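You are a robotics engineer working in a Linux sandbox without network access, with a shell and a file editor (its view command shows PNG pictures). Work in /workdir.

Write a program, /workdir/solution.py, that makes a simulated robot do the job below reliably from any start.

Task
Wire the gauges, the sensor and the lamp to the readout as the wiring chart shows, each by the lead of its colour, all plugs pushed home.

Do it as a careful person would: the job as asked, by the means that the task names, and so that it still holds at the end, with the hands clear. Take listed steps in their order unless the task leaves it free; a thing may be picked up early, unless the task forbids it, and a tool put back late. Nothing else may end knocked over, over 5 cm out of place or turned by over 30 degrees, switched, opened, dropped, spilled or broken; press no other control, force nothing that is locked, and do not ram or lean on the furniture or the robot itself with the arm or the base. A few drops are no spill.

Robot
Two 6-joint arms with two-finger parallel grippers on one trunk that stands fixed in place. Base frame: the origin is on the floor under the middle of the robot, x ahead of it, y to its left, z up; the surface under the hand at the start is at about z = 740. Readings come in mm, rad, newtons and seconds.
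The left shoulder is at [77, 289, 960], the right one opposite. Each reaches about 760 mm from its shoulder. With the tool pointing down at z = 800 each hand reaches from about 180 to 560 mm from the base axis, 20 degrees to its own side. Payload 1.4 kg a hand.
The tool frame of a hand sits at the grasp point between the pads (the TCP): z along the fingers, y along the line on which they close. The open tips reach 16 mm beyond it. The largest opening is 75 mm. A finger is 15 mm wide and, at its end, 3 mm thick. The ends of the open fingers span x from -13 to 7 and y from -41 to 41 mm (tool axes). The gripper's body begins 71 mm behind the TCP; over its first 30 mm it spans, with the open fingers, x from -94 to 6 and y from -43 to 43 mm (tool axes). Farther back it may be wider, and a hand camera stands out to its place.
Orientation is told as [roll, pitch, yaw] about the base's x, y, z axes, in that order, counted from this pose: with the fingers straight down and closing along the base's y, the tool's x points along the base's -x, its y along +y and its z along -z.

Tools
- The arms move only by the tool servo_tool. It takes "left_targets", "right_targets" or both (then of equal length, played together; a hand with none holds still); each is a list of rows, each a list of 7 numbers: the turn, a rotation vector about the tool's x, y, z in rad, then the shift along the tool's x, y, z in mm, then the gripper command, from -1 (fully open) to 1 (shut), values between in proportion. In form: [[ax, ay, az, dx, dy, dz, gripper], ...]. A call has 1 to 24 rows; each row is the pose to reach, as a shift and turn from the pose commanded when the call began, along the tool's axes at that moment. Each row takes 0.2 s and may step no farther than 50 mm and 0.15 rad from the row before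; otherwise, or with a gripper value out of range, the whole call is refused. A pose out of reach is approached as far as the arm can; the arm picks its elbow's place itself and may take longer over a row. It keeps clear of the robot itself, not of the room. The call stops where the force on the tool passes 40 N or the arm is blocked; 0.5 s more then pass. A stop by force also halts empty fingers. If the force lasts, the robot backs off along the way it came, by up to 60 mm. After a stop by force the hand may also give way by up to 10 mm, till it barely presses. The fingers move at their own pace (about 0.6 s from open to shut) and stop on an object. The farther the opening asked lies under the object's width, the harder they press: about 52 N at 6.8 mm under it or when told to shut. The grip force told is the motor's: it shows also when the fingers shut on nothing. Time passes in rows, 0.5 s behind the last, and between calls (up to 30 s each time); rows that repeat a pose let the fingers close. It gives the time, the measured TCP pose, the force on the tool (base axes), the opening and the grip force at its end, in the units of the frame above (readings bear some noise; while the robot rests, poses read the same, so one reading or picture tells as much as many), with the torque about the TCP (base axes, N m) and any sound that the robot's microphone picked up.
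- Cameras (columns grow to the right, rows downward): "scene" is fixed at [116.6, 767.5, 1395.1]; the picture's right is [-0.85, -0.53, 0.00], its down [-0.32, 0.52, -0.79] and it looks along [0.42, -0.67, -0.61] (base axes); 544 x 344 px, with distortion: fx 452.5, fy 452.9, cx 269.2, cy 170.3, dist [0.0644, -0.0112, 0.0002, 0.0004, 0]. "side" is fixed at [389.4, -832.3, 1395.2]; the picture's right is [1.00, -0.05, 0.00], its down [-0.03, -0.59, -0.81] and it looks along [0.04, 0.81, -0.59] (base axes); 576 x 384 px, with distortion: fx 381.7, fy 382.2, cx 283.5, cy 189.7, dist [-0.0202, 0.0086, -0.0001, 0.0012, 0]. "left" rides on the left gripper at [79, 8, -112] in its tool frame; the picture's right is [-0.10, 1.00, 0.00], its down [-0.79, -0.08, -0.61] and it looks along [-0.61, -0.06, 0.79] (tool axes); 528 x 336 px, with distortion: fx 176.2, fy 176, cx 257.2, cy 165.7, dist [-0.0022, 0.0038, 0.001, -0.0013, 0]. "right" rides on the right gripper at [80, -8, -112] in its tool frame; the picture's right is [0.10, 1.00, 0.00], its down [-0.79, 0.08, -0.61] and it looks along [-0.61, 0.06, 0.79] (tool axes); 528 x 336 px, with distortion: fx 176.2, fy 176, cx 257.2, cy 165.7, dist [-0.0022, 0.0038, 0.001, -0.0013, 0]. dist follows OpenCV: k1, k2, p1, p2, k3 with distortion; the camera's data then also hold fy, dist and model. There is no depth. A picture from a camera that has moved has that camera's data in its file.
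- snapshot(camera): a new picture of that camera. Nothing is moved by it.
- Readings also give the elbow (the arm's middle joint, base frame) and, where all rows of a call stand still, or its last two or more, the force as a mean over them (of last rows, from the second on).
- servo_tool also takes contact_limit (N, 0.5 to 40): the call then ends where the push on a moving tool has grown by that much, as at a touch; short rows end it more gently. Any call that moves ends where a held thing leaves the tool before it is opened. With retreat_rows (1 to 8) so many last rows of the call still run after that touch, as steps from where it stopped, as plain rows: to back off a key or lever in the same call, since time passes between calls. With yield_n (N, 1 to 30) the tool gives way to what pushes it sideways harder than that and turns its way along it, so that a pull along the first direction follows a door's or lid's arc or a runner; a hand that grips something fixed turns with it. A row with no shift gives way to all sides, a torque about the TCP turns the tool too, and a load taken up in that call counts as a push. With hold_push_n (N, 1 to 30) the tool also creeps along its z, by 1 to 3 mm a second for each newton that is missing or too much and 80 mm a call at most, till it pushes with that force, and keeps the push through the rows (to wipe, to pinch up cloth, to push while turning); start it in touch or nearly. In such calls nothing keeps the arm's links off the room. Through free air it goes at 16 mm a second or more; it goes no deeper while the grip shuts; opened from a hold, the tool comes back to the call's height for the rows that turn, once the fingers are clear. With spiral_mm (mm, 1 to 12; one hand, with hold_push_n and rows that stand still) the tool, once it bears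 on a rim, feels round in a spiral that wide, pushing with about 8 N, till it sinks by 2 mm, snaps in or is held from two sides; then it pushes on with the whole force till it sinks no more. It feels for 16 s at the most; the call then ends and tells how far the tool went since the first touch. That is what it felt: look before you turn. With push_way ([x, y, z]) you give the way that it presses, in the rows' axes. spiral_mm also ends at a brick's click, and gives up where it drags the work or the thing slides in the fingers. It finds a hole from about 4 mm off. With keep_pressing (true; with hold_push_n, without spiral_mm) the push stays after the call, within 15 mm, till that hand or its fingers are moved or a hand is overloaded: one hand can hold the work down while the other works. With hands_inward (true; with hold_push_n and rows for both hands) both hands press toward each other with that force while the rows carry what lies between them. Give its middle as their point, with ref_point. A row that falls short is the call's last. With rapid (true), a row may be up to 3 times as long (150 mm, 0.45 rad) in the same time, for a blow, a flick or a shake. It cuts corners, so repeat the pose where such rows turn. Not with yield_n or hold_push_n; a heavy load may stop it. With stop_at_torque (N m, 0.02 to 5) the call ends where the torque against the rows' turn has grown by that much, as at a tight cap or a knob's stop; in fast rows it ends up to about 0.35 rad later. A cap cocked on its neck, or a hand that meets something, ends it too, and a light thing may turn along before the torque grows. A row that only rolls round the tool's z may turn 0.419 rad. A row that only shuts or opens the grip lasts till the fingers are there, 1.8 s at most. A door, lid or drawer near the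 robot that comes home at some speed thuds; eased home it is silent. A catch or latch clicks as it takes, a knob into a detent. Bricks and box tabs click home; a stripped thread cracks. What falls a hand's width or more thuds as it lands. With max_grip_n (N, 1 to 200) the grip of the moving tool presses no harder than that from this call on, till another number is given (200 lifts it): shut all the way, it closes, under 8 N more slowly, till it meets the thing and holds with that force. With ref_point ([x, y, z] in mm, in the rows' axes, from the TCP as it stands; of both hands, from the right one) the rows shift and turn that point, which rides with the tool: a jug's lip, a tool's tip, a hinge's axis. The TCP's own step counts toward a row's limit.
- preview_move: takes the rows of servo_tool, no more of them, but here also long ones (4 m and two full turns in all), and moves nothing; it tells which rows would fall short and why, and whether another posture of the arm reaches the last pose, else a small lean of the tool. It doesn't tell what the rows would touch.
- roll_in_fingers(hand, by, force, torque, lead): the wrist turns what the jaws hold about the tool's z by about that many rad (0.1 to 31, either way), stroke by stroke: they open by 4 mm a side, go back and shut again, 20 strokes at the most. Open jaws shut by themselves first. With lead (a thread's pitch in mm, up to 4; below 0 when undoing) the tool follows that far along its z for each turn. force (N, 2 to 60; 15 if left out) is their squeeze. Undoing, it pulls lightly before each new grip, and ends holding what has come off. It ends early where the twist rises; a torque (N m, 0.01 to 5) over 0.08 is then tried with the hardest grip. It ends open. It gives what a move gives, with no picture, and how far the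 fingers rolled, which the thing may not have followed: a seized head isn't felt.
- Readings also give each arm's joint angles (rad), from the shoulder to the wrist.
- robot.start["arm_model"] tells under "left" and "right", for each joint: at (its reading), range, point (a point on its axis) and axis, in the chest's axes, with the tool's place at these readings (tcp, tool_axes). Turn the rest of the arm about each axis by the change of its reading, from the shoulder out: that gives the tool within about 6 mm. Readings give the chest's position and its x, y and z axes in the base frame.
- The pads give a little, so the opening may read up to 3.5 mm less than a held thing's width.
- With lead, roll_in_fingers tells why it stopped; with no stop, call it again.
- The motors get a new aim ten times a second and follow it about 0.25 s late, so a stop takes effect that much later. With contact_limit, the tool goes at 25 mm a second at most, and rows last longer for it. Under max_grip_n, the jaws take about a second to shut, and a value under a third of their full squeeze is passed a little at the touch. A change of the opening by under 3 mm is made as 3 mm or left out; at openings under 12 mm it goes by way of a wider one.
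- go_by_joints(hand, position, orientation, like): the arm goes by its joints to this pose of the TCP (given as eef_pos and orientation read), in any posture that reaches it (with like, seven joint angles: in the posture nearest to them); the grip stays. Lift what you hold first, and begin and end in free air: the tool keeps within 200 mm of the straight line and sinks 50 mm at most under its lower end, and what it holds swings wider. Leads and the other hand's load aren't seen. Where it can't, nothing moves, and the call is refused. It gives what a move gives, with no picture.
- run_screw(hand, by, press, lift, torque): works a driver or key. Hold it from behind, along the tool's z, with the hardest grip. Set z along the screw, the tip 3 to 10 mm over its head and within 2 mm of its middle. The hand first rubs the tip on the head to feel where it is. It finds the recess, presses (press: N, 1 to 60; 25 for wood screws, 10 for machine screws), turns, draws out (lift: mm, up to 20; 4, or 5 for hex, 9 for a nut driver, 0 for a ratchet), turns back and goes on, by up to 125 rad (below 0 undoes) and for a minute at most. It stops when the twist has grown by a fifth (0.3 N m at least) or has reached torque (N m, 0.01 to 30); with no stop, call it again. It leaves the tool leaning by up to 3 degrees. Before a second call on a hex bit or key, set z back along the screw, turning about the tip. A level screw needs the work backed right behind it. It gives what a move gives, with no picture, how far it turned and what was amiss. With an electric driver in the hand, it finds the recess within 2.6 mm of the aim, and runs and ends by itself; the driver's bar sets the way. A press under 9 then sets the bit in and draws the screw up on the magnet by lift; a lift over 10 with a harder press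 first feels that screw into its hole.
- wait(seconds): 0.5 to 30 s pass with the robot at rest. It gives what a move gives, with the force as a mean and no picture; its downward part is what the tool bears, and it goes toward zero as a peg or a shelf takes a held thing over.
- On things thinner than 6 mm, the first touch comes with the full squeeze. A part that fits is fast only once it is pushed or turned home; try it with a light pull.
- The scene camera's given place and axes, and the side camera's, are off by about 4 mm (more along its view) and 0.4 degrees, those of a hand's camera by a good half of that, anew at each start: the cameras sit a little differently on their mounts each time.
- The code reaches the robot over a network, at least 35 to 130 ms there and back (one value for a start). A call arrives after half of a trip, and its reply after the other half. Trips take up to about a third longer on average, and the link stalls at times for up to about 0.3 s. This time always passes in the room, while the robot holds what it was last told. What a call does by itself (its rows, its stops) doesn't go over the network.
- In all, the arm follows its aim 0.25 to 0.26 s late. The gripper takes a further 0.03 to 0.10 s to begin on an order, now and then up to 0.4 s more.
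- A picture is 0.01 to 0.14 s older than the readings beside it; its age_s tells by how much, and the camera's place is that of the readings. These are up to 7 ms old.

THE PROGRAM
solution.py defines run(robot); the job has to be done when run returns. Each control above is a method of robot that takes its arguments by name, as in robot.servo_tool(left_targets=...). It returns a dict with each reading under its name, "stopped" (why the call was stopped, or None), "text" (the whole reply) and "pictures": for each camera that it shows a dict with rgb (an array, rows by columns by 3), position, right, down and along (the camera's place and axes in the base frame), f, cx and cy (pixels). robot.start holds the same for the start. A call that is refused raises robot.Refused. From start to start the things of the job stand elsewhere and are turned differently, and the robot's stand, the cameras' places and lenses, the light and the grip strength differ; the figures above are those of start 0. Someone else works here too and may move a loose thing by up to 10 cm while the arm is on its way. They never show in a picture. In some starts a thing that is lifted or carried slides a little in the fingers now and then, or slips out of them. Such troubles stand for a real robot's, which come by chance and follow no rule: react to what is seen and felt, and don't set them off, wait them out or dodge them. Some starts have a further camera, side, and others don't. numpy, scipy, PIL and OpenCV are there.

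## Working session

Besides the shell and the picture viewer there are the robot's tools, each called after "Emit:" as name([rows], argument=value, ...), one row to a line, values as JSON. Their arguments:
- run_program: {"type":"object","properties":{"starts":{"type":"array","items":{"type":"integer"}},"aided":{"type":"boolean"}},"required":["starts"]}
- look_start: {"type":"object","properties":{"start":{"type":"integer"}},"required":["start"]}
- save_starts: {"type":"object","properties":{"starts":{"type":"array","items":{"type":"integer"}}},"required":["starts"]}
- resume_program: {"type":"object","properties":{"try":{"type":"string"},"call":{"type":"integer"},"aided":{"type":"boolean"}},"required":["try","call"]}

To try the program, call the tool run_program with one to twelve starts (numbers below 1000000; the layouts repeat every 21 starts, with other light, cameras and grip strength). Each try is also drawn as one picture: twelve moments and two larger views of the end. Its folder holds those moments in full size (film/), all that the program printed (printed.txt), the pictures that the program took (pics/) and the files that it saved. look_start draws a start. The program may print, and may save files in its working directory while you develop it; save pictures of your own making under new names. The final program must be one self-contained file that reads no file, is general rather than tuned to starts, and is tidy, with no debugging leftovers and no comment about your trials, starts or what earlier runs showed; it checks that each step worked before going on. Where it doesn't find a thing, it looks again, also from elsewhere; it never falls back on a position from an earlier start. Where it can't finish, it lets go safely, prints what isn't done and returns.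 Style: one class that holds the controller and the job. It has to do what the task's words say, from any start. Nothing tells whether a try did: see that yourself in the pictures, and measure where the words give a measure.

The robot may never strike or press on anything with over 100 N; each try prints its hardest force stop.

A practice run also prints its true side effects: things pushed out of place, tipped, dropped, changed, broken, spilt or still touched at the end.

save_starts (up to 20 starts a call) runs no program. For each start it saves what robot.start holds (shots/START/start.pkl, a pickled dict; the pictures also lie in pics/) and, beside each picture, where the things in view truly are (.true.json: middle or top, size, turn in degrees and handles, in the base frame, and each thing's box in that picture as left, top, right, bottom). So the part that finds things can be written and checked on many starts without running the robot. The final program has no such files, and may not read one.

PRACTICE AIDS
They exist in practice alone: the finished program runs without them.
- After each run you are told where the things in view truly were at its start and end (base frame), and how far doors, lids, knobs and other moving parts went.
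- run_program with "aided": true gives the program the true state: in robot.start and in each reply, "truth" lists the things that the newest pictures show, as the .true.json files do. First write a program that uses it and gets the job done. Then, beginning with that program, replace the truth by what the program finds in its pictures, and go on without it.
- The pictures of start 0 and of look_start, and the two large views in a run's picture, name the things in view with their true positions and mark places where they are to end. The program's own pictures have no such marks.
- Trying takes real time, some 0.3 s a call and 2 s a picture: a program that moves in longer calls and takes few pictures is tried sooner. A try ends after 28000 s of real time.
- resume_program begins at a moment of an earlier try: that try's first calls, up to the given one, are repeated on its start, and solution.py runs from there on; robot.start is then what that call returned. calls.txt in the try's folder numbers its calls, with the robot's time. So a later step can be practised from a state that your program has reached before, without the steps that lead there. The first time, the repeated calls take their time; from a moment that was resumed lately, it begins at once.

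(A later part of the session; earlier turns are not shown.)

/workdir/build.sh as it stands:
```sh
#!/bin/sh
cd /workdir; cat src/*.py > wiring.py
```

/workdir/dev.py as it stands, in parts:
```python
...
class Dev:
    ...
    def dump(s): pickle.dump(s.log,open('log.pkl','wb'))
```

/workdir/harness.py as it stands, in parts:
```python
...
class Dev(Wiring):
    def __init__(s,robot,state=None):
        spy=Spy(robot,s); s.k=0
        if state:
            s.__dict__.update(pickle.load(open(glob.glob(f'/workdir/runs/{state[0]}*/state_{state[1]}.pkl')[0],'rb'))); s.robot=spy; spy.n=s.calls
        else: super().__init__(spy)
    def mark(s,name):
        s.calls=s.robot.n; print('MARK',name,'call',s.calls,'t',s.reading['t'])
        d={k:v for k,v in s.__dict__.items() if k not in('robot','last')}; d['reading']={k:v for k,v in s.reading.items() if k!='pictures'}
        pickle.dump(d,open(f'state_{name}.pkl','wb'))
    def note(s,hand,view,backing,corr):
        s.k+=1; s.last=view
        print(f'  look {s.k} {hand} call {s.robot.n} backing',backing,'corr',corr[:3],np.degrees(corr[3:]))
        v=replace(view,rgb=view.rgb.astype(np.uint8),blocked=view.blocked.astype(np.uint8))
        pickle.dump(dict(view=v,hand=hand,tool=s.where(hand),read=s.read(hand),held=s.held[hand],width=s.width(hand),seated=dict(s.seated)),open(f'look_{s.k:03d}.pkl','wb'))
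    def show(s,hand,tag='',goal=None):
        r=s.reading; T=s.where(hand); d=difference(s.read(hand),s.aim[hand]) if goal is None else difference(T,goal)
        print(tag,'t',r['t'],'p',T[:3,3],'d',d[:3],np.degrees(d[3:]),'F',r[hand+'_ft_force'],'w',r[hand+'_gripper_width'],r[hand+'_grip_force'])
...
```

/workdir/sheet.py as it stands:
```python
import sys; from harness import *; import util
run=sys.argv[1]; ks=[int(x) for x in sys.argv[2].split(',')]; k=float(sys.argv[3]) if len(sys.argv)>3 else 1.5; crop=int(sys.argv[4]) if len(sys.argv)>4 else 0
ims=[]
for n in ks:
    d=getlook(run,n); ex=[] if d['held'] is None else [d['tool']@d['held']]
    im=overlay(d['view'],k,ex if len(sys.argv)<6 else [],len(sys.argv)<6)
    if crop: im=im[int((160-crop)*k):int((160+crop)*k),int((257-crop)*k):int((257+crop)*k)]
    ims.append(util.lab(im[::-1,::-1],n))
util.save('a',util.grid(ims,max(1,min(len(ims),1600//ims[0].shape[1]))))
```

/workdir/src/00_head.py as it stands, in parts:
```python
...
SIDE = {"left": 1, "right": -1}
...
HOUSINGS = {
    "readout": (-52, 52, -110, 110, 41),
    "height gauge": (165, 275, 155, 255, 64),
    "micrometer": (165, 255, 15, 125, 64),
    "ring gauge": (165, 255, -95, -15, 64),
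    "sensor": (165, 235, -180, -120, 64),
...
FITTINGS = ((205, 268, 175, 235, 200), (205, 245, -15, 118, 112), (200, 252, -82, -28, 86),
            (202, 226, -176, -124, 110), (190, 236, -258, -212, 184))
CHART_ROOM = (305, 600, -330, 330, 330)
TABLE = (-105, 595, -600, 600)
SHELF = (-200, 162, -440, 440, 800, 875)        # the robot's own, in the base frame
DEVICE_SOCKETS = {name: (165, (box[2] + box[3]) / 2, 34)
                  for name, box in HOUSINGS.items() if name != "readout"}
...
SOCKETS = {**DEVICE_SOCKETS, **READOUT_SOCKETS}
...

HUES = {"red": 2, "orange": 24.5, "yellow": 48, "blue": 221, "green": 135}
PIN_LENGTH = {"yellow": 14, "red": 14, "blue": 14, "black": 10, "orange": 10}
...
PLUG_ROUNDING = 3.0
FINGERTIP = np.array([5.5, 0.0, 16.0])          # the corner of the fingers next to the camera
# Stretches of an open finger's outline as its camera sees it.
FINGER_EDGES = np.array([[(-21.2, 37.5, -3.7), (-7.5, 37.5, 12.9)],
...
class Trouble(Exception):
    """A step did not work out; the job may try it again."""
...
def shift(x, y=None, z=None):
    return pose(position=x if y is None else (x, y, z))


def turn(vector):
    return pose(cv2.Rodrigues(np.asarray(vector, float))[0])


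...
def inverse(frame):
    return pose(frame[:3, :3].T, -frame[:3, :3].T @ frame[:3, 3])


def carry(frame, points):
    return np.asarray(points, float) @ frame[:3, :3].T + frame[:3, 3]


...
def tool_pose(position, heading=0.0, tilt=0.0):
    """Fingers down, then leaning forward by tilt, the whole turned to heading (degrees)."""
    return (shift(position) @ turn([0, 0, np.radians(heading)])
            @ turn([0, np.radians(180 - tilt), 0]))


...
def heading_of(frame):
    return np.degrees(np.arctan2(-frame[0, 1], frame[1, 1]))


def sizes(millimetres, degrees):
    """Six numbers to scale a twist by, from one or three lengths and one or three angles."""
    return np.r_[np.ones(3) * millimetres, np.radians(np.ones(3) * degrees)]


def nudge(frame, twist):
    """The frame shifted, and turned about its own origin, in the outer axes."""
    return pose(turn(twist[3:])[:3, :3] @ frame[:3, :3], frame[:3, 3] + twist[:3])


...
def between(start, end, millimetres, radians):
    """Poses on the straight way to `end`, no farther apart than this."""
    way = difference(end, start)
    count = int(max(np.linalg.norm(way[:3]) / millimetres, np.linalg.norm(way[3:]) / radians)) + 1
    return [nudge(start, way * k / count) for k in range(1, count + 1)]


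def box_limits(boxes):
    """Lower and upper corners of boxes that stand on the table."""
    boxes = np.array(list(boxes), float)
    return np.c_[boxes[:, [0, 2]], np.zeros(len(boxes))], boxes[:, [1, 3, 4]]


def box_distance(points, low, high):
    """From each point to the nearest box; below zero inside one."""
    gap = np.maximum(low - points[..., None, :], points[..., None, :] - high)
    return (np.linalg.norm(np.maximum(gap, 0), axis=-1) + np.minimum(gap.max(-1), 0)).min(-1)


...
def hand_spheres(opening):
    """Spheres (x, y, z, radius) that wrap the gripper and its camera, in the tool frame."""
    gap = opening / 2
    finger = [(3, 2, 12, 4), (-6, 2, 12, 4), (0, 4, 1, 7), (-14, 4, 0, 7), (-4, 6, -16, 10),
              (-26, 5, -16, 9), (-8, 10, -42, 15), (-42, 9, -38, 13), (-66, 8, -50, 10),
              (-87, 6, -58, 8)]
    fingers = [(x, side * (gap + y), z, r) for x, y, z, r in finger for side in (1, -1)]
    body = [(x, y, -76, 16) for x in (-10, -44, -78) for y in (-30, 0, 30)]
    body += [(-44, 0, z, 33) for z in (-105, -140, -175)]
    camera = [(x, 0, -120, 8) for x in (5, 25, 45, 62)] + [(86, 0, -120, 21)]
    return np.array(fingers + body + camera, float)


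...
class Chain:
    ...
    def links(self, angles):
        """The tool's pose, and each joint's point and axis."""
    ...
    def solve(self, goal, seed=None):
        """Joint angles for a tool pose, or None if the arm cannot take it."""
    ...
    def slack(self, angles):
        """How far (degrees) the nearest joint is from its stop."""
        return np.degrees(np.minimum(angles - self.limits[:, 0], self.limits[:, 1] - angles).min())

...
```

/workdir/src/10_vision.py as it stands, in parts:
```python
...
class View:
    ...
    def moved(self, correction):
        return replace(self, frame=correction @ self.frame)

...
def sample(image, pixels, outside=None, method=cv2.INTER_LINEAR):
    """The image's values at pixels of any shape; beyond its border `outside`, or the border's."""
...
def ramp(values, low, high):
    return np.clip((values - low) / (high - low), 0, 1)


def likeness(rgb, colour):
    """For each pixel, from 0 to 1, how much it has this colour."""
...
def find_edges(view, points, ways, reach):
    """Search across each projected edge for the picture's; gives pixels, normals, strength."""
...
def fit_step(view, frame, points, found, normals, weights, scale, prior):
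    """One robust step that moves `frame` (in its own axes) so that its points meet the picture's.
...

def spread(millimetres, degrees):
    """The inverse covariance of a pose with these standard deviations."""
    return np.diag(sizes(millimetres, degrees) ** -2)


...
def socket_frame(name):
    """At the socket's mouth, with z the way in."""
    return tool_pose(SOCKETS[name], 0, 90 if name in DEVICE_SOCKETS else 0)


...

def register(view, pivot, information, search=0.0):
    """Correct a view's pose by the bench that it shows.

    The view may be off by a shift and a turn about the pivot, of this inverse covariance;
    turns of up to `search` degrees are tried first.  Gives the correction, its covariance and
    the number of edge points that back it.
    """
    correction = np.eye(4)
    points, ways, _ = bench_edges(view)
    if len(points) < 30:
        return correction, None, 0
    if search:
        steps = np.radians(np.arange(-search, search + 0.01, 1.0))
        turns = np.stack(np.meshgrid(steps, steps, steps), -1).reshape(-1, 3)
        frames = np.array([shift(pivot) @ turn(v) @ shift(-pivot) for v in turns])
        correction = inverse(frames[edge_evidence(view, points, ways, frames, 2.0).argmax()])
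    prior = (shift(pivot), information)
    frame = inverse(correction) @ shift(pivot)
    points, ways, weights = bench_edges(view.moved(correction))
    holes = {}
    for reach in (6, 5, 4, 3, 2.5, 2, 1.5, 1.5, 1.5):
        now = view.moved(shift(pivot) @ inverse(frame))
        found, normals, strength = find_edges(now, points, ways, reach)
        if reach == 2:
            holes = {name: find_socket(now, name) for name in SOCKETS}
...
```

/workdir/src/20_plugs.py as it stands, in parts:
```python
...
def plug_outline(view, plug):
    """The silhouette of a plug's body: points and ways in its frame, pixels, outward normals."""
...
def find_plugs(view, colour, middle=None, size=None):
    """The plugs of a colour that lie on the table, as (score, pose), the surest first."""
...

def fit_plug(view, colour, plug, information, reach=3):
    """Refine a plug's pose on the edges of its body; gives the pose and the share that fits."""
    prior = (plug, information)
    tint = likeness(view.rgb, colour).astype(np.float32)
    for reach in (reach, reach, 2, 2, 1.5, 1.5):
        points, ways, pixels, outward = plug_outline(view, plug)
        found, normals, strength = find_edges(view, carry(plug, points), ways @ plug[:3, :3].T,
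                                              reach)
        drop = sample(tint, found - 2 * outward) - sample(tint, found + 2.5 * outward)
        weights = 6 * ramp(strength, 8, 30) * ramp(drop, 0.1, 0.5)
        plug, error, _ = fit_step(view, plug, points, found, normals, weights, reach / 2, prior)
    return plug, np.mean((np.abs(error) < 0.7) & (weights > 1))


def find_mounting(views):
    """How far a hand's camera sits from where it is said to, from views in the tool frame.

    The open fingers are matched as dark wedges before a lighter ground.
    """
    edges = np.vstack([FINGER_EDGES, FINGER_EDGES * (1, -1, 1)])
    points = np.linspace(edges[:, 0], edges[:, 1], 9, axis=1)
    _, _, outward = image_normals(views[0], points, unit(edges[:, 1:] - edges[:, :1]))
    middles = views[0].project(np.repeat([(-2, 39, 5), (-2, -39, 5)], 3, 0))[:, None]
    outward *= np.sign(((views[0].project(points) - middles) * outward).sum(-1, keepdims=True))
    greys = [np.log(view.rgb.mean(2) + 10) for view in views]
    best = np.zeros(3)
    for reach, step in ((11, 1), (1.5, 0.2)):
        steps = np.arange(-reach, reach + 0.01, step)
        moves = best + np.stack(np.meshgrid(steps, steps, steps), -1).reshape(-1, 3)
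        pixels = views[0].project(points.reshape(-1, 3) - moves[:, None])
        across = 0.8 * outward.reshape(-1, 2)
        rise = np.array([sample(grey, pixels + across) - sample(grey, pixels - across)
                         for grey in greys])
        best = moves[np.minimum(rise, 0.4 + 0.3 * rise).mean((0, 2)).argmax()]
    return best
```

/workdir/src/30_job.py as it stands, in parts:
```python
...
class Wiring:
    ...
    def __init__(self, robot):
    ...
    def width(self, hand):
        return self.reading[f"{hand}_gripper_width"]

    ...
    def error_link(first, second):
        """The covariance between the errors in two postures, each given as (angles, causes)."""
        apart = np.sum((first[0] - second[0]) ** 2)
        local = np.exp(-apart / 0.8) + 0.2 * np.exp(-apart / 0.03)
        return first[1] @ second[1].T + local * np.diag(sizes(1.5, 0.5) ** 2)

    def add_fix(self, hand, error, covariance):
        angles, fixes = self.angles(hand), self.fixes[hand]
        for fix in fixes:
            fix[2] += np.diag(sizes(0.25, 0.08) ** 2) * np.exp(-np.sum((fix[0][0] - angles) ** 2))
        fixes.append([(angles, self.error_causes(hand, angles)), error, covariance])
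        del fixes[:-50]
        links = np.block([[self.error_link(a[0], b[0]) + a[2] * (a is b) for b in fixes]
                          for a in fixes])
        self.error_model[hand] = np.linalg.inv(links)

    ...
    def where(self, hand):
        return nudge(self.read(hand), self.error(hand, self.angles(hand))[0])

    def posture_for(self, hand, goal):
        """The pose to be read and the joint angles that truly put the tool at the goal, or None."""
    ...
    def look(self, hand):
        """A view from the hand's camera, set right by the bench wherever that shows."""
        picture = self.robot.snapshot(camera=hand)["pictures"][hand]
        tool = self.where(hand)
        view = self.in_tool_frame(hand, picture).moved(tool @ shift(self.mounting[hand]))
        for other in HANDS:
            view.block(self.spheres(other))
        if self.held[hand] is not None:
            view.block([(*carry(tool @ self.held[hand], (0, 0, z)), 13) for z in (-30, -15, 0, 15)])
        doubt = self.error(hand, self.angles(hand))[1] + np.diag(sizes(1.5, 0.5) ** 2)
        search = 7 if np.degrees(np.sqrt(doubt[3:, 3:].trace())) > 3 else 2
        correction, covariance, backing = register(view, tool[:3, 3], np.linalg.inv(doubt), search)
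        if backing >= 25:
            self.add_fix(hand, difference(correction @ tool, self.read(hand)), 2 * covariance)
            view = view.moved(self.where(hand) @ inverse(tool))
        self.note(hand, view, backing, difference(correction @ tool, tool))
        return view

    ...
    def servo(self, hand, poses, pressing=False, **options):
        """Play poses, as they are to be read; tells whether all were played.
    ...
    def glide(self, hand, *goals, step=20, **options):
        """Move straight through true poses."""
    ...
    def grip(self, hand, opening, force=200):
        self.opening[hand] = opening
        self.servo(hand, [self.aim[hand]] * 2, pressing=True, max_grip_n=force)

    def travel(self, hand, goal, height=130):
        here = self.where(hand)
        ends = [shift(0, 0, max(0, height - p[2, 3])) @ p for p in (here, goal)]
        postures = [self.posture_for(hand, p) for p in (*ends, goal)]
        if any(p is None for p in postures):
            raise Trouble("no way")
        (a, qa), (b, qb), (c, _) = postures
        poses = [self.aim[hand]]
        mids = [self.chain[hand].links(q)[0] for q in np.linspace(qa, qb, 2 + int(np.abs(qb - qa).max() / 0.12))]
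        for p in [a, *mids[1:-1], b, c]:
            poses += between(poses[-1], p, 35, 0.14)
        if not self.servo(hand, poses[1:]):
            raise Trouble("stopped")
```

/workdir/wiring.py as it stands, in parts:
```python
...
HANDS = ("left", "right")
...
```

View /workdir/v/a.png

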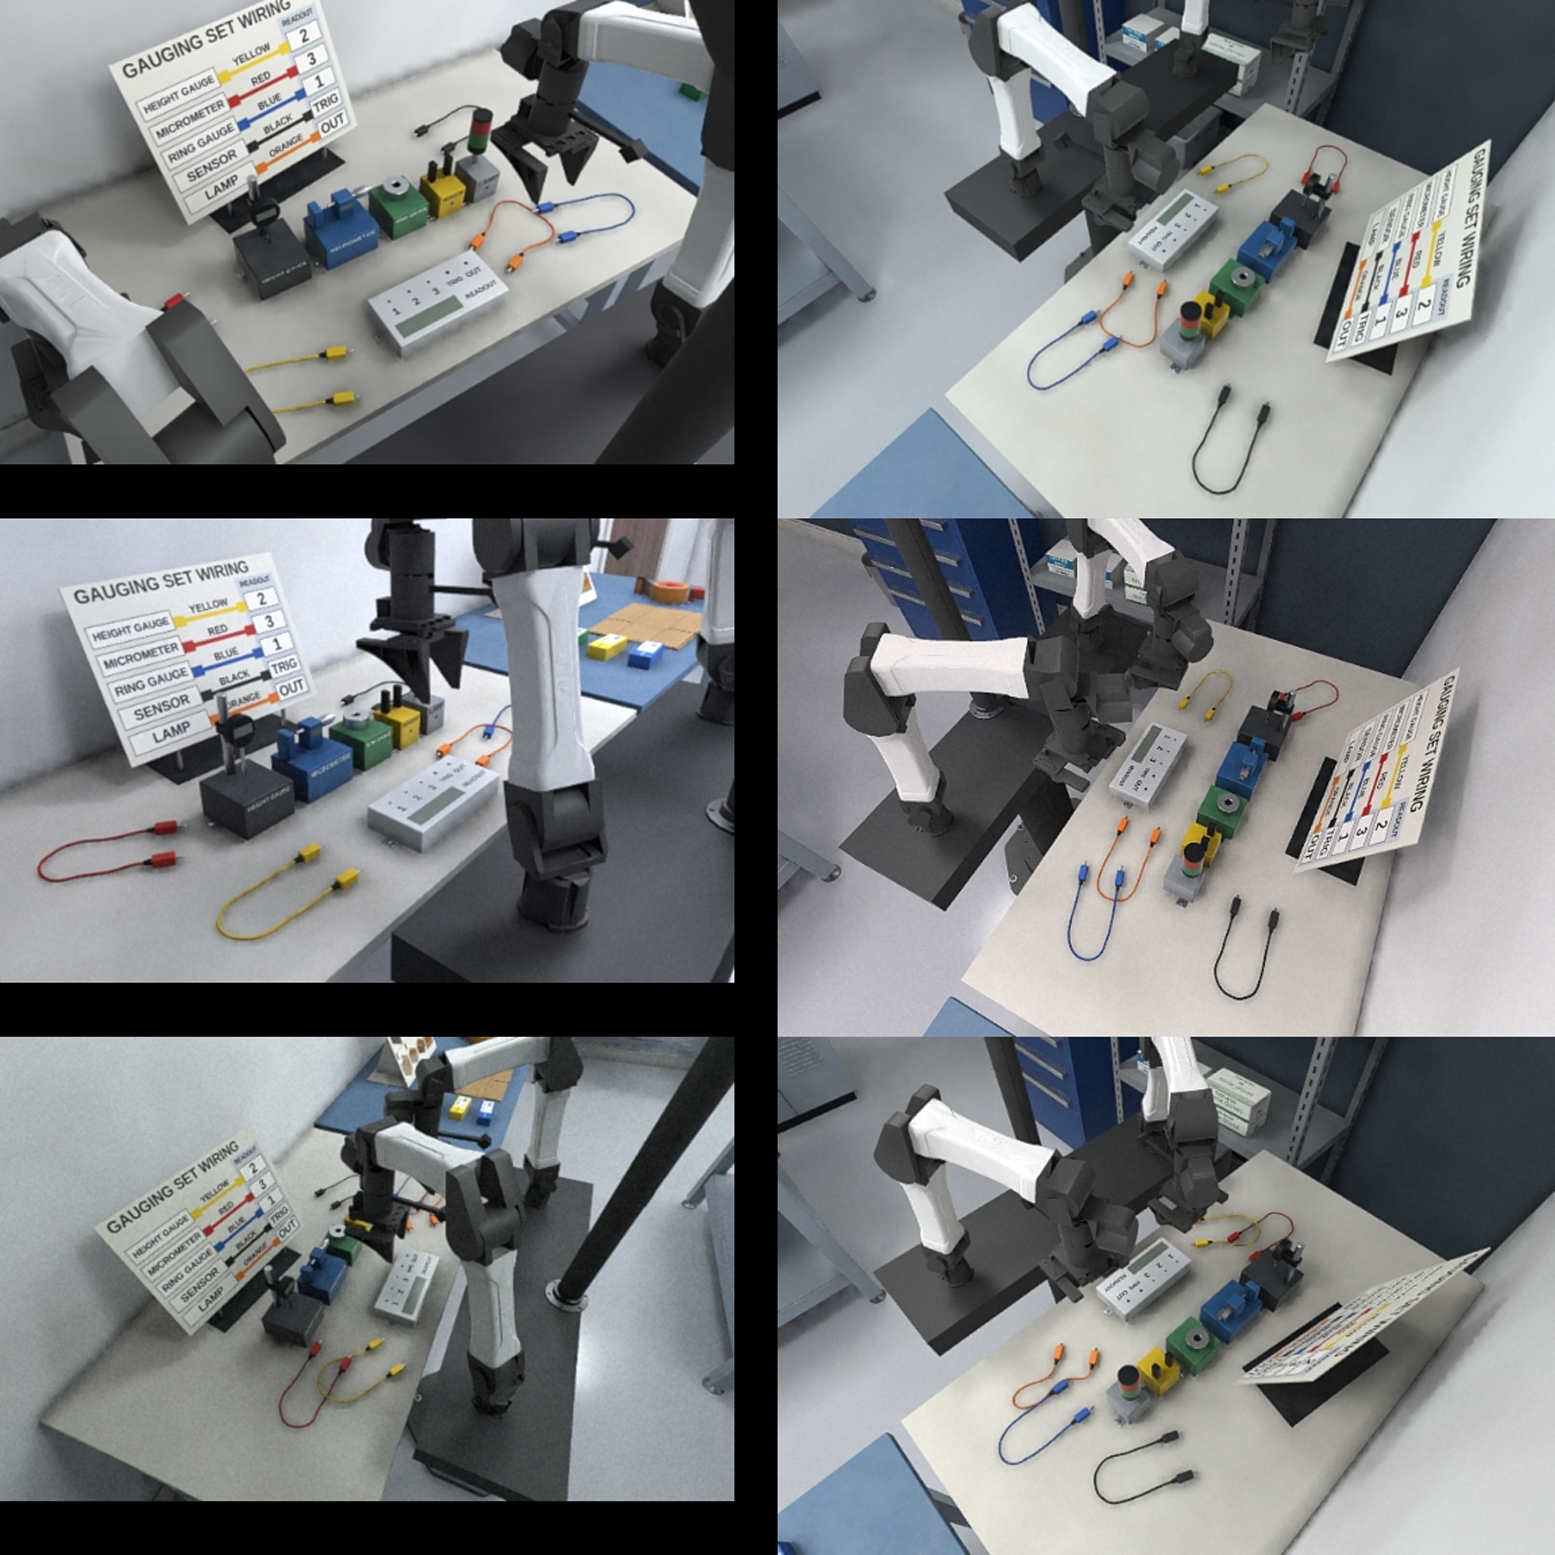

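```bash
cd /workdir && python - <<'E'
s=open('src/00_head.py').read()
s=s.replace("CHART_ROOM = (305, 600, -330, 330, 330)","CHART_ROOM = (310, 600, -215, 345, 330)")
s=s.replace('''FINGERTIP = np.array([5.5, 0.0, 16.0])          # the corner of the fingers next to the camera
''','''FINGERTIPS = np.array([(5.5, 0, 16), (-6, 0, 16)])      # the corners of the fingers' ends
GRIP_POINT = np.array([-3.0, 0.0, 9.0])         # the middle of the pads' hold on a plug
DEVICE_TILT = 40                                # keeps the gripper off the instruments' fittings
READOUT_TILT = 12                               # puts the soft wrist in line with the push
''')
s=s.replace('''HUES = {''','''# The wiring chart, from the middle of the bench outward so that no lead has to pass under another.
WIRING = (("red", "micrometer", "3"), ("blue", "ring gauge", "1"), ("yellow", "height gauge", "2"),
          ("black", "sensor", "TRIG"), ("orange", "lamp", "OUT"))

HUES = {''')
s=s.replace('''    finger = [(3, 2, 12, 4), (-6, 2, 12, 4), (0, 4, 1, 7), (-14, 4, 0, 7), (-4, 6, -16, 10),
              (-26, 5, -16, 9),''','''    finger = [(2, 1.5, 13, 3.5), (-4, 1.5, 13, 3.5), (1, 3, 2, 6), (-12, 3, 1, 6), (-3, 6, -16, 10),
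              (-23, 5, -16, 9),''')
open('src/00_head.py','w').write(s)

s=open('src/20_plugs.py').read()
a=s.index('def fit_plug'); b=s.index('def find_mounting')
s=s[:a]+'''def fit_plug(view, colour, plug, doubt, reach=3):
    """Refine a plug's pose, of covariance `doubt`, on the edges of its body.

    Gives the pose, its covariance and the share of its outline that the picture backs.
    """
    prior = (plug, np.linalg.inv(doubt))
    tint = likeness(view.rgb, colour).astype(np.float32)
    for reach in (reach, reach, 2, 2, 1.5, 1.5):
        points, ways, pixels, outward = plug_outline(view, plug)
        found, normals, strength = find_edges(view, carry(plug, points), ways @ plug[:3, :3].T,
                                              reach)
        drop = sample(tint, found - 2 * outward) - sample(tint, found + 2.5 * outward)
        weights = 3 * ramp(strength, 8, 30) * ramp(drop, 0.1, 0.5)
        plug, error, total = fit_step(view, plug, points, found - EDGE_BIAS * -outward, normals,
                                      weights, reach / 2, prior)
    return plug, np.linalg.inv(total), np.mean((np.abs(error) < 0.7) & (weights > 0.5))


'''.replace("found - EDGE_BIAS * -outward","found + 0.2 * outward")+s[b:]
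open('src/20_plugs.py','w').write(s)

s=open('src/10_vision.py').read()
s=s.replace('''def spread(millimetres, degrees):
    """The inverse covariance of a pose with these standard deviations."""
    return np.diag(sizes(millimetres, degrees) ** -2)
''','''def spread(millimetres, degrees):
    """The covariance of a pose with these standard deviations."""
    return np.diag(sizes(millimetres, degrees) ** 2)
''')
s=s.replace("def register(view, pivot, information, search=0.0):","def register(view, pivot, doubt, search):").replace("of this inverse covariance;","of the covariance `doubt`;").replace("prior = (shift(pivot), information)","prior = (shift(pivot), np.linalg.inv(doubt))")
open('src/10_vision.py','w').write(s)

s=open('src/30_job.py').read()
s=s[:s.index('    def travel(')]
s=s.replace("local * np.diag(sizes(1.5, 0.5) ** 2)","local * spread(1.5, 0.5)").replace("np.diag(sizes(0.25, 0.08) ** 2)","spread(0.4, 0.1)").replace("np.diag(sizes(1.5, 0.5) ** 2)","spread(1.5, 0.5)").replace("np.linalg.inv(doubt), search","doubt, search")
s+='''    def obstacles(self):
        boxes = [*HOUSINGS.values(), *FITTINGS, CHART_ROOM]
        for name in self.seated:
            x, y, z = SOCKETS[name]
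            boxes.append((x - 44, x, y - 8, y + 8, z + 8) if name in DEVICE_SOCKETS
                         else (x - 8, x + 8, y - 8, y + 8, z + 44))
        low, high = box_limits(boxes)
        shelf = carry(self.to_bench, np.reshape(SHELF, (3, 2)).T)
        return np.vstack([low, shelf[0]]), np.vstack([high, shelf[1]])

    def clearance(self, hand, angles, opening, held=None):
        """How far the arm in this posture, with what it holds, keeps off everything that stands."""
        chain = self.chain[hand]
        read = chain.links(angles)[0]
        tool = nudge(read, self.error(hand, angles)[0])
        spheres = chain.spheres(angles, opening)
        spheres[:, :3] = carry(tool @ inverse(read), spheres[:, :3])
        over_table = (spheres[:, 2] - spheres[:, 3])[spheres[:, 3] > 7].min()
        if held is not None:
            plug = carry(tool @ held, [(0, 0, -9), (0, 0, 9), (0, 0, 26)])
            spheres = np.vstack([spheres, np.c_[plug, (9, 9, 3)]])
        return min(over_table, (box_distance(spheres[:, :3], *self.obstacles()) - spheres[:, 3]).min())

    def room(self, hand, goals, opening):
        """The least clearance (mm) or joint slack (degrees) at these poses; -1 if out of reach."""
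        least = np.inf
        for goal in goals:
            posture = self.posture_for(hand, goal)
            if posture is None:
                return -1
            least = min(least, self.chain[hand].slack(posture[1]),
                        self.clearance(hand, posture[1], opening))
            if least < 0:
                break
        return least

    def travel(self, hand, goal, via=(), lowest=100):
        """Rise, swing over by way of the poses `via`, and come down to the goal."""
        chain, here = self.chain[hand], self.where(hand)
        opening = self.opening[hand] if self.held[hand] is None else 16
        best = (-np.inf, None)
        for height, back in ((lowest, 0), (lowest + 50, 0), (lowest, 60), (lowest + 50, 60),
                             (230, 0), (230, 60), (250, 130)):
            raised = [shift(-back, 0, max(0, height - p[2, 3])) @ p for p in (here, *via, goal)]
            stops = [self.posture_for(hand, p) for p in (*raised, goal)]
            if any(stop is None for stop in stops):
                continue
            over = [stops[0][1]]
            for _, angles in stops[1:-1]:
                over += list(np.linspace(over[-1], angles,
                                         2 + int(np.abs(angles - over[-1]).max() / 0.1)))[1:]
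            ends = [chain.solve(p, stop[1])
                    for stop, end in ((stops[0], self.read(hand)), (stops[-2], stops[-1][0]))
                    for p in between(stop[0], end, 20, 1)[:-1]]
            if any(angles is None for angles in ends):
                continue
            room = min([self.clearance(hand, q, opening, self.held[hand]) - 15 for q in over]
                       + [self.clearance(hand, q, opening) for q in ends])
            if room > best[0]:
                best = (room, [chain.links(q)[0] for q in over], stops)
            if room > 0:
                break
        if best[0] < -12:
            raise Trouble(f"the {hand} hand finds no free way")
        _, over, stops = best
        poses = [self.aim[hand]]
        for waypoint in (stops[0][0], *over[1:-1], stops[-2][0], stops[-1][0]):
            poses += between(poses[-1], waypoint, 35, 0.14)
        if not self.servo(hand, poses[1:]):
            raise Trouble(f"the {hand} hand was stopped on its way")

    # ------------------------------------------------------------ taking a plug

    @staticmethod
    def grasp_pose(plug, tilt, yaw=0):
        """The tool's pose on a lying plug; with no yaw, the camera is on the side of the lead."""
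        tool = tool_pose((0, 0, 0), heading_of(plug) + yaw, tilt)
        across = carry(plug, (0, 0, -3)) - carry(tool, GRIP_POINT)
        lowest = max(2.5, plug[2, 3] - 6)
        return shift(*across[:2], lowest - carry(tool, FINGERTIPS)[:, 2].min()) @ tool

    def plan_grasp(self, hand, plug, ways):
        """The first of these (tilt, yaw) that has room, with the opening for it, or None."""
        for tilt, yaw in ways:
            tool = self.grasp_pose(plug, tilt, yaw)
            for opening in (40, 27):
                if self.room(hand, [tool, shift(0, 0, HOVER) @ tool], opening) > 3:
                    return tilt, yaw, opening
        return None

    def pick(self, hand, colour, plug, tilt, yaw, opening):
        self.opening[hand] = opening
        self.travel(hand, shift(0, 0, HOVER) @ self.grasp_pose(plug, tilt, yaw))
        doubt = None
        for height in (HOVER, 25):
            if height < HOVER:
                self.glide(hand, shift(0, 0, height) @ self.grasp_pose(plug, tilt, yaw))
            view = self.look(hand)
            if doubt is None:
                found = find_plugs(view, colour, plug[:2, 3], 24)
                if not found or found[0][1][:3, 2] @ plug[:3, 2] < 0.85:
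                    raise Trouble(f"the {colour} plug is not where it was")
                plug, doubt = found[0][1], spread((1.2, 3, 3), (5, 2, 2))
            plug, doubt, share = fit_plug(view, colour, plug, doubt + spread(0.8, 1))
            self.note_plug('table', plug, share)
        tool = self.grasp_pose(plug, tilt, yaw)
        if self.room(hand, [tool], opening) < 0:
            raise Trouble(f"there is no room round the {colour} plug")
        self.glide(hand, shift(0, 0, 6) @ tool)
        self.glide(hand, tool)
        self.grip(hand, 0)
        if not 12.5 < self.width(hand) < 17.5:
            self.grip(hand, opening)
            raise Trouble(f"the fingers missed the {colour} plug")
        self.held[hand] = squared(inverse(self.where(hand)) @ plug)
        self.glide(hand, shift(0, 0, 50) @ tool)

    def note_plug(self, *args):
        pass

    def check_hold(self, hand, colour, view, doubt):
        """See how the plug sits in the fingers."""
        view = replace(view, blocked=np.zeros_like(view.blocked)).moved(inverse(self.where(hand)))
        held, _, share = fit_plug(view, colour, self.held[hand], doubt)
        self.note_plug('held', held, share)
        self.held[hand] = held

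    def stand_up(self, hand, colour):
        """Turn the held plug in a light grip, pin against the readout's end, till it points down."""
        side = SIDE[hand]
        wall = tool_pose((-25, side * HOUSINGS["readout"][3], HOUSINGS["readout"][4] - 3), -side * 90)
        start = pin_angle(self.held[hand])
        reach = (self.held[hand][:3, 3] - GRIP_POINT) @ self.held[hand][:3, 2] + 16 + PIN_LENGTH[colour]

        def at(angle, gap=0):
            """The tool's pose when the pin makes this angle in the fingers."""
            tilt = min(angle + 60, READOUT_TILT)
            lean = np.radians(tilt - angle)
            place = np.array([reach * np.sin(lean) + 2 + gap, 0, 5 - reach * np.cos(lean)])
            return wall @ shift(place) @ turn([0, -np.radians(tilt), 0]) @ shift(-GRIP_POINT)

        self.travel(hand, at(start, 15))
        self.look(hand)
        self.glide(hand, at(start, 3))
        self.grip(hand, 0, LIGHT_GRIP)
        self.glide(hand, *(at(angle) for angle in np.linspace(start, READOUT_TILT, 9)), step=5)
        self.look(hand)
        self.grip(hand, 0)
        self.glide(hand, at(READOUT_TILT, 10), shift(0, 0, 45) @ at(READOUT_TILT, 10))
        about = shift(GRIP_POINT) @ turn([0, np.radians(READOUT_TILT - start), 0]) @ shift(-GRIP_POINT)
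        self.held[hand] = about @ self.held[hand]


'''
open('src/30_job.py','w').write(s)
s=open('src/00_head.py').read()
s=s.replace('''def box_limits(''','''def pin_angle(held):
    """How far (degrees) a held plug's pin is turned from the fingers toward the camera."""
    return np.degrees(np.arctan2(held[0, 2], held[2, 2]))


def squared(held):
    """A plug's pose in the tool frame once the fingers have centred and aligned it."""
    return shift(held[0, 3], 0, held[2, 3]) @ turn([0, np.radians(pin_angle(held)), 0])


def box_limits(''',1)
s=s.replace("READOUT_TILT = 12 ","HOVER = 65\nLIGHT_GRIP = 5\nREADOUT_TILT = 12 ")
open('src/00_head.py','w').write(s)
s=open('harness.py').read()
s=s.replace("    def show(s,","""    def note_plug(s,tag,plug,share):
        if tag=='table': print('   plug',plug[:3,3],'heading %.1f pitch %.1f roll %.1f share %.2f'%(heading_of(plug),np.degrees(np.arcsin(plug[2,2])),np.degrees(np.arcsin(plug[2,1])),share))
        else: print('   held',plug[:3,3],'alpha %.1f'%pin_angle(plug),np.degrees(plug[1,[0,2]]),'share %.2f'%share)
    def show(s,""")
open('harness.py','w').write(s)
E
./build.sh
cat > solution.py <<'E'
import sys; sys.path.insert(0,'/workdir')
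from harness import *
def run(robot):
    j=Dev(robot); h='left'; c='red'
    j.look(h)
    j.travel(h,tool_pose((90,300,170),-20,15)); v=j.look(h)
    P=[p for _,p in find_plugs(v,c)]; plug=min(P,key=lambda p:p[0,3])
    j.pick(h,c,plug,*j.plan_grasp(h,plug,[(40,0)])); j.check_hold(h,c,j.look(h),spread((2,.7,2),(.7,3,.7)))
    j.mark('picked')
    j.stand_up(h,c); j.show(h); j.look(h)
    j.mark('stood')
    j.travel(h,socket_frame('3')@shift(0,0,-50)@inverse(j.held[h])); j.look(h)
    robot.snapshot(camera='scene')
E
```

```text
(no output)
```

Emit:
run_program(starts=[0])

```text
start 0: the program ran to its end; ended at 32 s after 24 calls; force stops 0; side effects: wire red lead b is still touched; picture: runs/011_start0/film.png
truly, at the start (base frame, mm): yellow lead middle [444.0, 311.0, 743.0]; yellow plug middle [428.0, 198.0, 748.0], turned 58.0 degrees; yellow plug middle [358.0, 237.0, 748.0], turned 76.0 degrees; red lead middle [514.0, 450.0, 743.0]; red plug middle [587.0, 363.0, 748.0], turned 105.0 degrees; red plug middle [512.0, 336.0, 748.0], turned 125.0 degrees; blue lead middle [457.0, -418.0, 744.0]; blue plug middle [495.0, -312.0, 748.0], turned 138.0 degrees; blue plug middle [417.0, -312.0, 748.0], turned -90.0 degrees; black lead middle [597.0, -425.0, 743.0]; black plug middle [624.0, -317.0, 748.0], turned 95.0 degrees; black plug middle [545.0, -327.0, 748.0], turned 89.0 degrees; orange lead middle [420.0, -273.0, 743.0]; orange plug middle [489.0, -186.0, 748.0], turned 74.0 degrees; orange plug middle [413.0, -162.0, 748.0], turned 79.0 degrees
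truly, at the end (base frame, mm): yellow lead middle [443.0, 311.0, 743.0]; yellow plug middle [428.0, 198.0, 748.0], turned 69.0 degrees; yellow plug middle [358.0, 237.0, 748.0], turned 78.0 degrees; red lead middle [345.0, 136.0, 806.0]; red plug middle [463.0, 244.0, 753.0], turned 0.0 degrees; red plug middle [386.0, 30.0, 821.0], turned -1.0 degrees; blue lead middle [457.0, -418.0, 744.0]; blue plug middle [495.0, -312.0, 748.0], turned 138.0 degrees; blue plug middle [417.0, -312.0, 748.0], turned -90.0 degrees; black lead middle [597.0, -425.0, 743.0]; black plug middle [624.0, -317.0, 748.0], turned 95.0 degrees; black plug middle [545.0, -327.0, 748.0], turned 89.0 degrees; orange lead middle [420.0, -273.0, 743.0]; orange plug middle [489.0, -186.0, 748.0], turned 74.0 degrees; orange plug middle [413.0, -162.0, 748.0], turned 79.0 degrees; wiring chart middle [804.0, 135.0, 903.0], turned -89.0 degrees
  look 1 left call 1 backing 330 corr [-4.17  3.83  2.43] [ 0.03 -0.86  1.98]
  look 2 left call 3 backing 310 corr [1.49 1.27 0.1 ] [-0.01  0.03  0.27]
  look 3 left call 5 backing 211 corr [ 3.58  2.8  -4.9 ] [-2.84 -0.23 -1.91]
   plug [161.62 309.66   6.34] heading -73.5 pitch 0.5 roll -4.0 share 0.75
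  look 4 left call 7 backing 160 corr [-0.63 -0.88 -5.51] [-3.65 -2.33  0.67]
   plug [162.77 307.26   4.18] heading -72.7 pitch 1.8 roll -3.2 share 0.75
  look 5 left call 12 backing 81 corr [-1.06 -0.78 -1.03] [0.35 0.99 0.82]
   held [ 2.16 -0.53 16.51] alpha -56.1 [ 0.14 -0.57] share 0.82
MARK picked call 12 t 15.7
  look 6 left call 14 backing 220 corr [-3.63 -3.25  1.67] [ 2.3  -1.37  0.45]
  look 7 left call 18 backing 221 corr [-0.17  2.02  0.59] [ 0.84 -0.14  0.33]
 t 27.1 p [-20.35 118.49 116.21] d [0. 0. 0.] [0. 0. 0.] F [0.0, 0.3, -1.0] w 14.7 51.7
  look 8 left call 21 backing 260 corr [-0.98 -1.75  0.25] [ 0.21 -0.07 -0.04]
MARK stood call 21 t 27.1
  look 9 left call 23 backing 284 corr [1.62 0.65 0.62] [-0.3   0.17  0.33]
```

```bash
cd /workdir && python sheet.py 011 2,3,4,6,7,9 1.5
```

```text
(no output)
```

View /workdir/v/a.png

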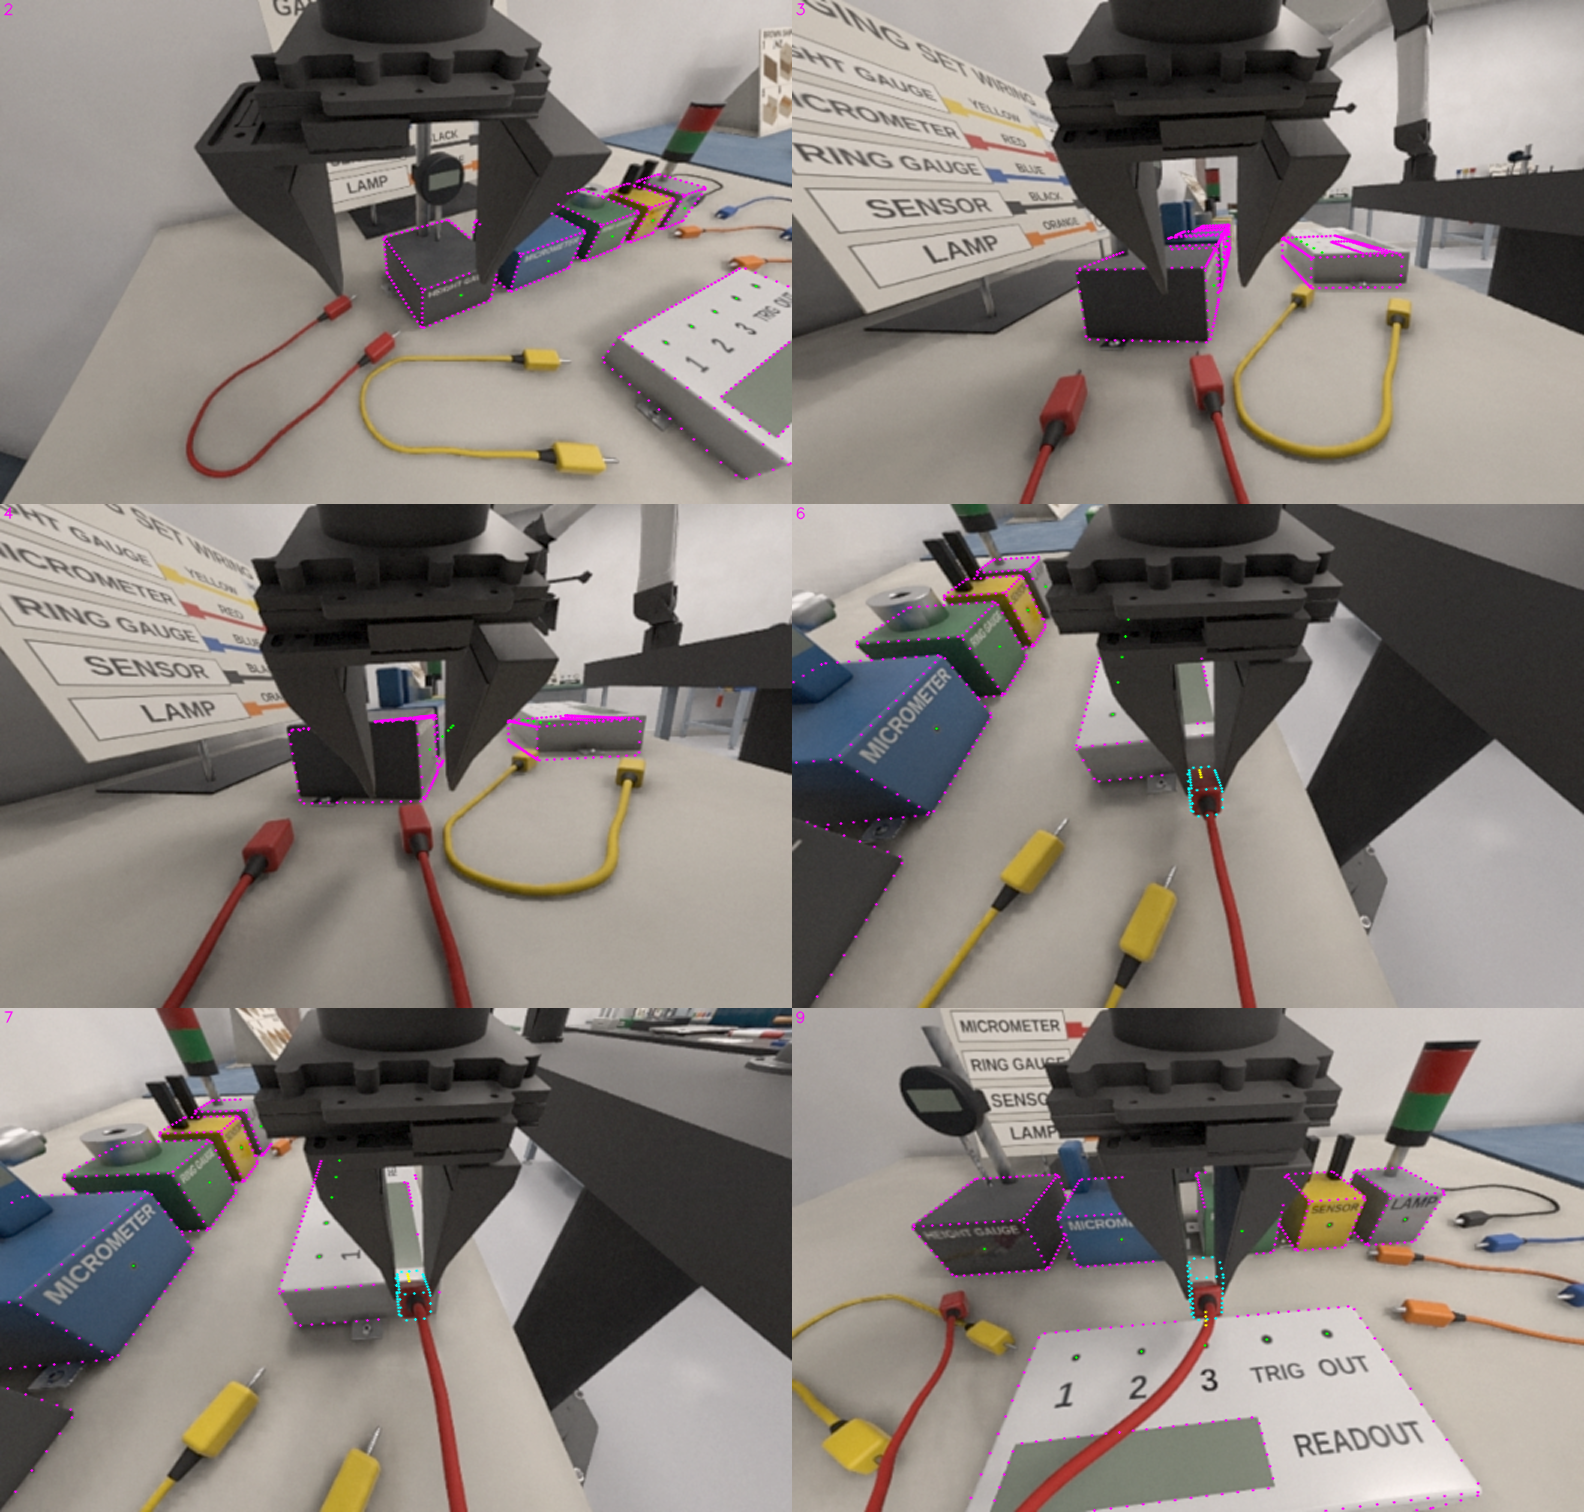

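```bash
cd /workdir && cut -c1-330 runs/011_start0/calls.txt | sed -n 13,22p; ls runs/011_start0 runs/011_start0/film | head -40; python sheet.py 011 6,7,9 7 36
```

```text
13 19.2 s servo_tool
14 19.3 s snapshot
15 20.3 s servo_tool
16 21.3 s servo_tool
17 24.5 s servo_tool
18 24.6 s snapshot
19 25.7 s servo_tool
20 27.1 s servo_tool
21 27.2 s snapshot
22 32.0 s servo_tool
runs/011_start0:
calls.txt
film
film.png
look_001.pkl
look_002.pkl
look_003.pkl
look_004.pkl
look_005.pkl
look_006.pkl
look_007.pkl
look_008.pkl
look_009.pkl
pics
printed.txt
solution.py
state_picked.pkl
state_stood.pkl

runs/011_start0/film:
00_0s.png
01_5s.png
02_5s.png
03_11s.png
04_19s.png
05_19s.png
06_24s.png
07_24s.png
08_32s.png
09_32s.png
10_32s.png
11_32s.png
```

View /workdir/v/a.png

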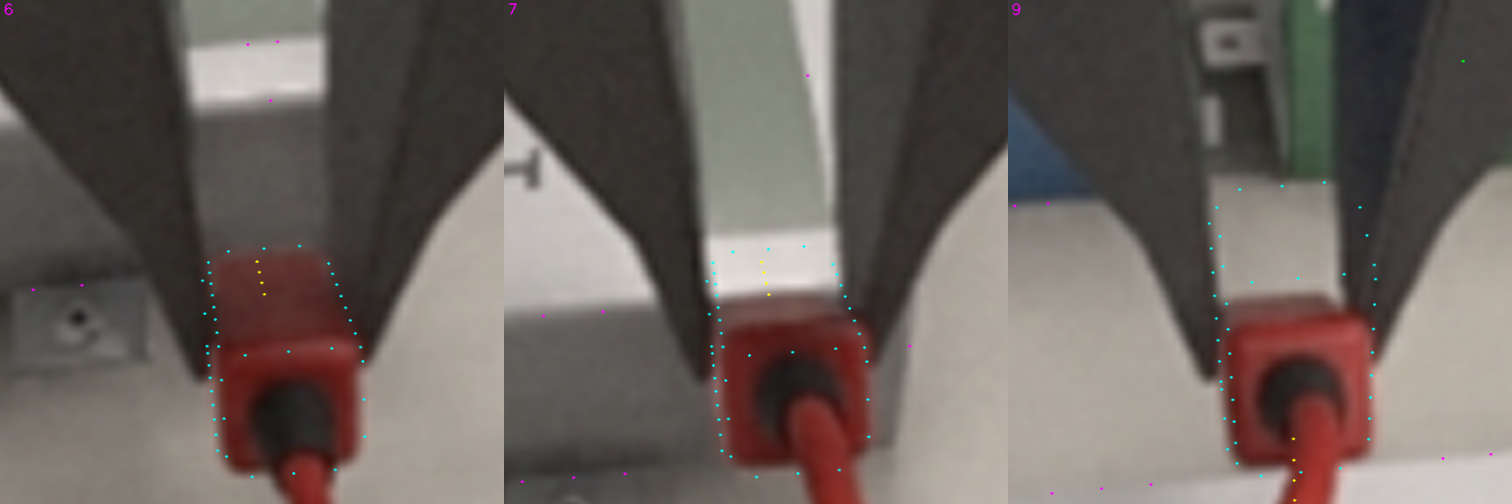

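```bash
cd /workdir && python - <<'E'
s=open('src/30_job.py').read()
s=s.replace('''        picture = self.robot.snapshot(camera=hand)["pictures"][hand]
        tool = self.where(hand)
''','''        return self.place(hand, self.robot.snapshot(camera=hand)["pictures"][hand])

    def place(self, hand, picture):
        tool = self.where(hand)
''')
open('src/30_job.py','w').write(s)
s=open('harness.py').read()
s=s.replace("    def note(s,","""    def place(s,hand,picture):
        s.raw=picture; return super().place(hand,picture)
    def note(s,""").replace("not in('robot','last')","not in('robot','last','raw')").replace("dict(view=v,hand=hand,","dict(view=v,raw=s.raw,reading={k:x for k,x in s.reading.items() if k!='pictures'},hand=hand,")
s=s.replace("        else: super().__init__(spy)","        else: super().__init__(spy); pickle.dump(robot.start,open('start.pkl','wb'))")
open('harness.py','w').write(s)
E
./build.sh
cat > solution.py <<'E'
import sys; sys.path.insert(0,'/workdir')
from harness import *
def run(robot):
    j=Dev(robot); rng=np.random.default_rng(int(abs(robot.start['left_ft_force'][0])*100+robot.start['pictures']['left']['rgb'].sum()))
    for h in HANDS:
        s=SIDE[h]; j.look(h)
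        j.travel(h,tool_pose((-100,s*420,220),0,0),lowest=220); j.look(h)
    for h in HANDS:
        s=SIDE[h]; n=0
        j.travel(h,tool_pose((60,s*300,170),-s*20,15)); j.look(h)
        while n<7:
            tilt=rng.choice([40,40,40,0,20]); T=tool_pose((rng.uniform(-60,280),s*rng.uniform(150,420),45),-s*rng.uniform(-40,125) if tilt==40 else rng.uniform(-120,120),tilt)
            if j.room(h,[T,shift(0,0,40)@T],40)<12: continue
            n+=1; j.opening[h]=40
            try: j.travel(h,shift(0,0,40)@T); j.look(h); j.glide(h,T); j.look(h)
            except Trouble as e: print(e)
        j.opening[h]=16
        for T in [tool_pose((110,SOCKETS[d][1],50),0,40) for d in (('micrometer','height gauge') if s>0 else ('ring gauge','sensor','lamp'))]+[tool_pose((30,y,90),0,12) for y in ((40,0) if s>0 else (80,-80))]+[tool_pose((-25,s*130,75),-s*90,10)]:
            try: j.travel(h,T); j.look(h)
            except Trouble as e: print(e,T[:3,3])
        j.travel(h,tool_pose((-100,s*420,220),0,0))
E
```

```text
(no output)
```

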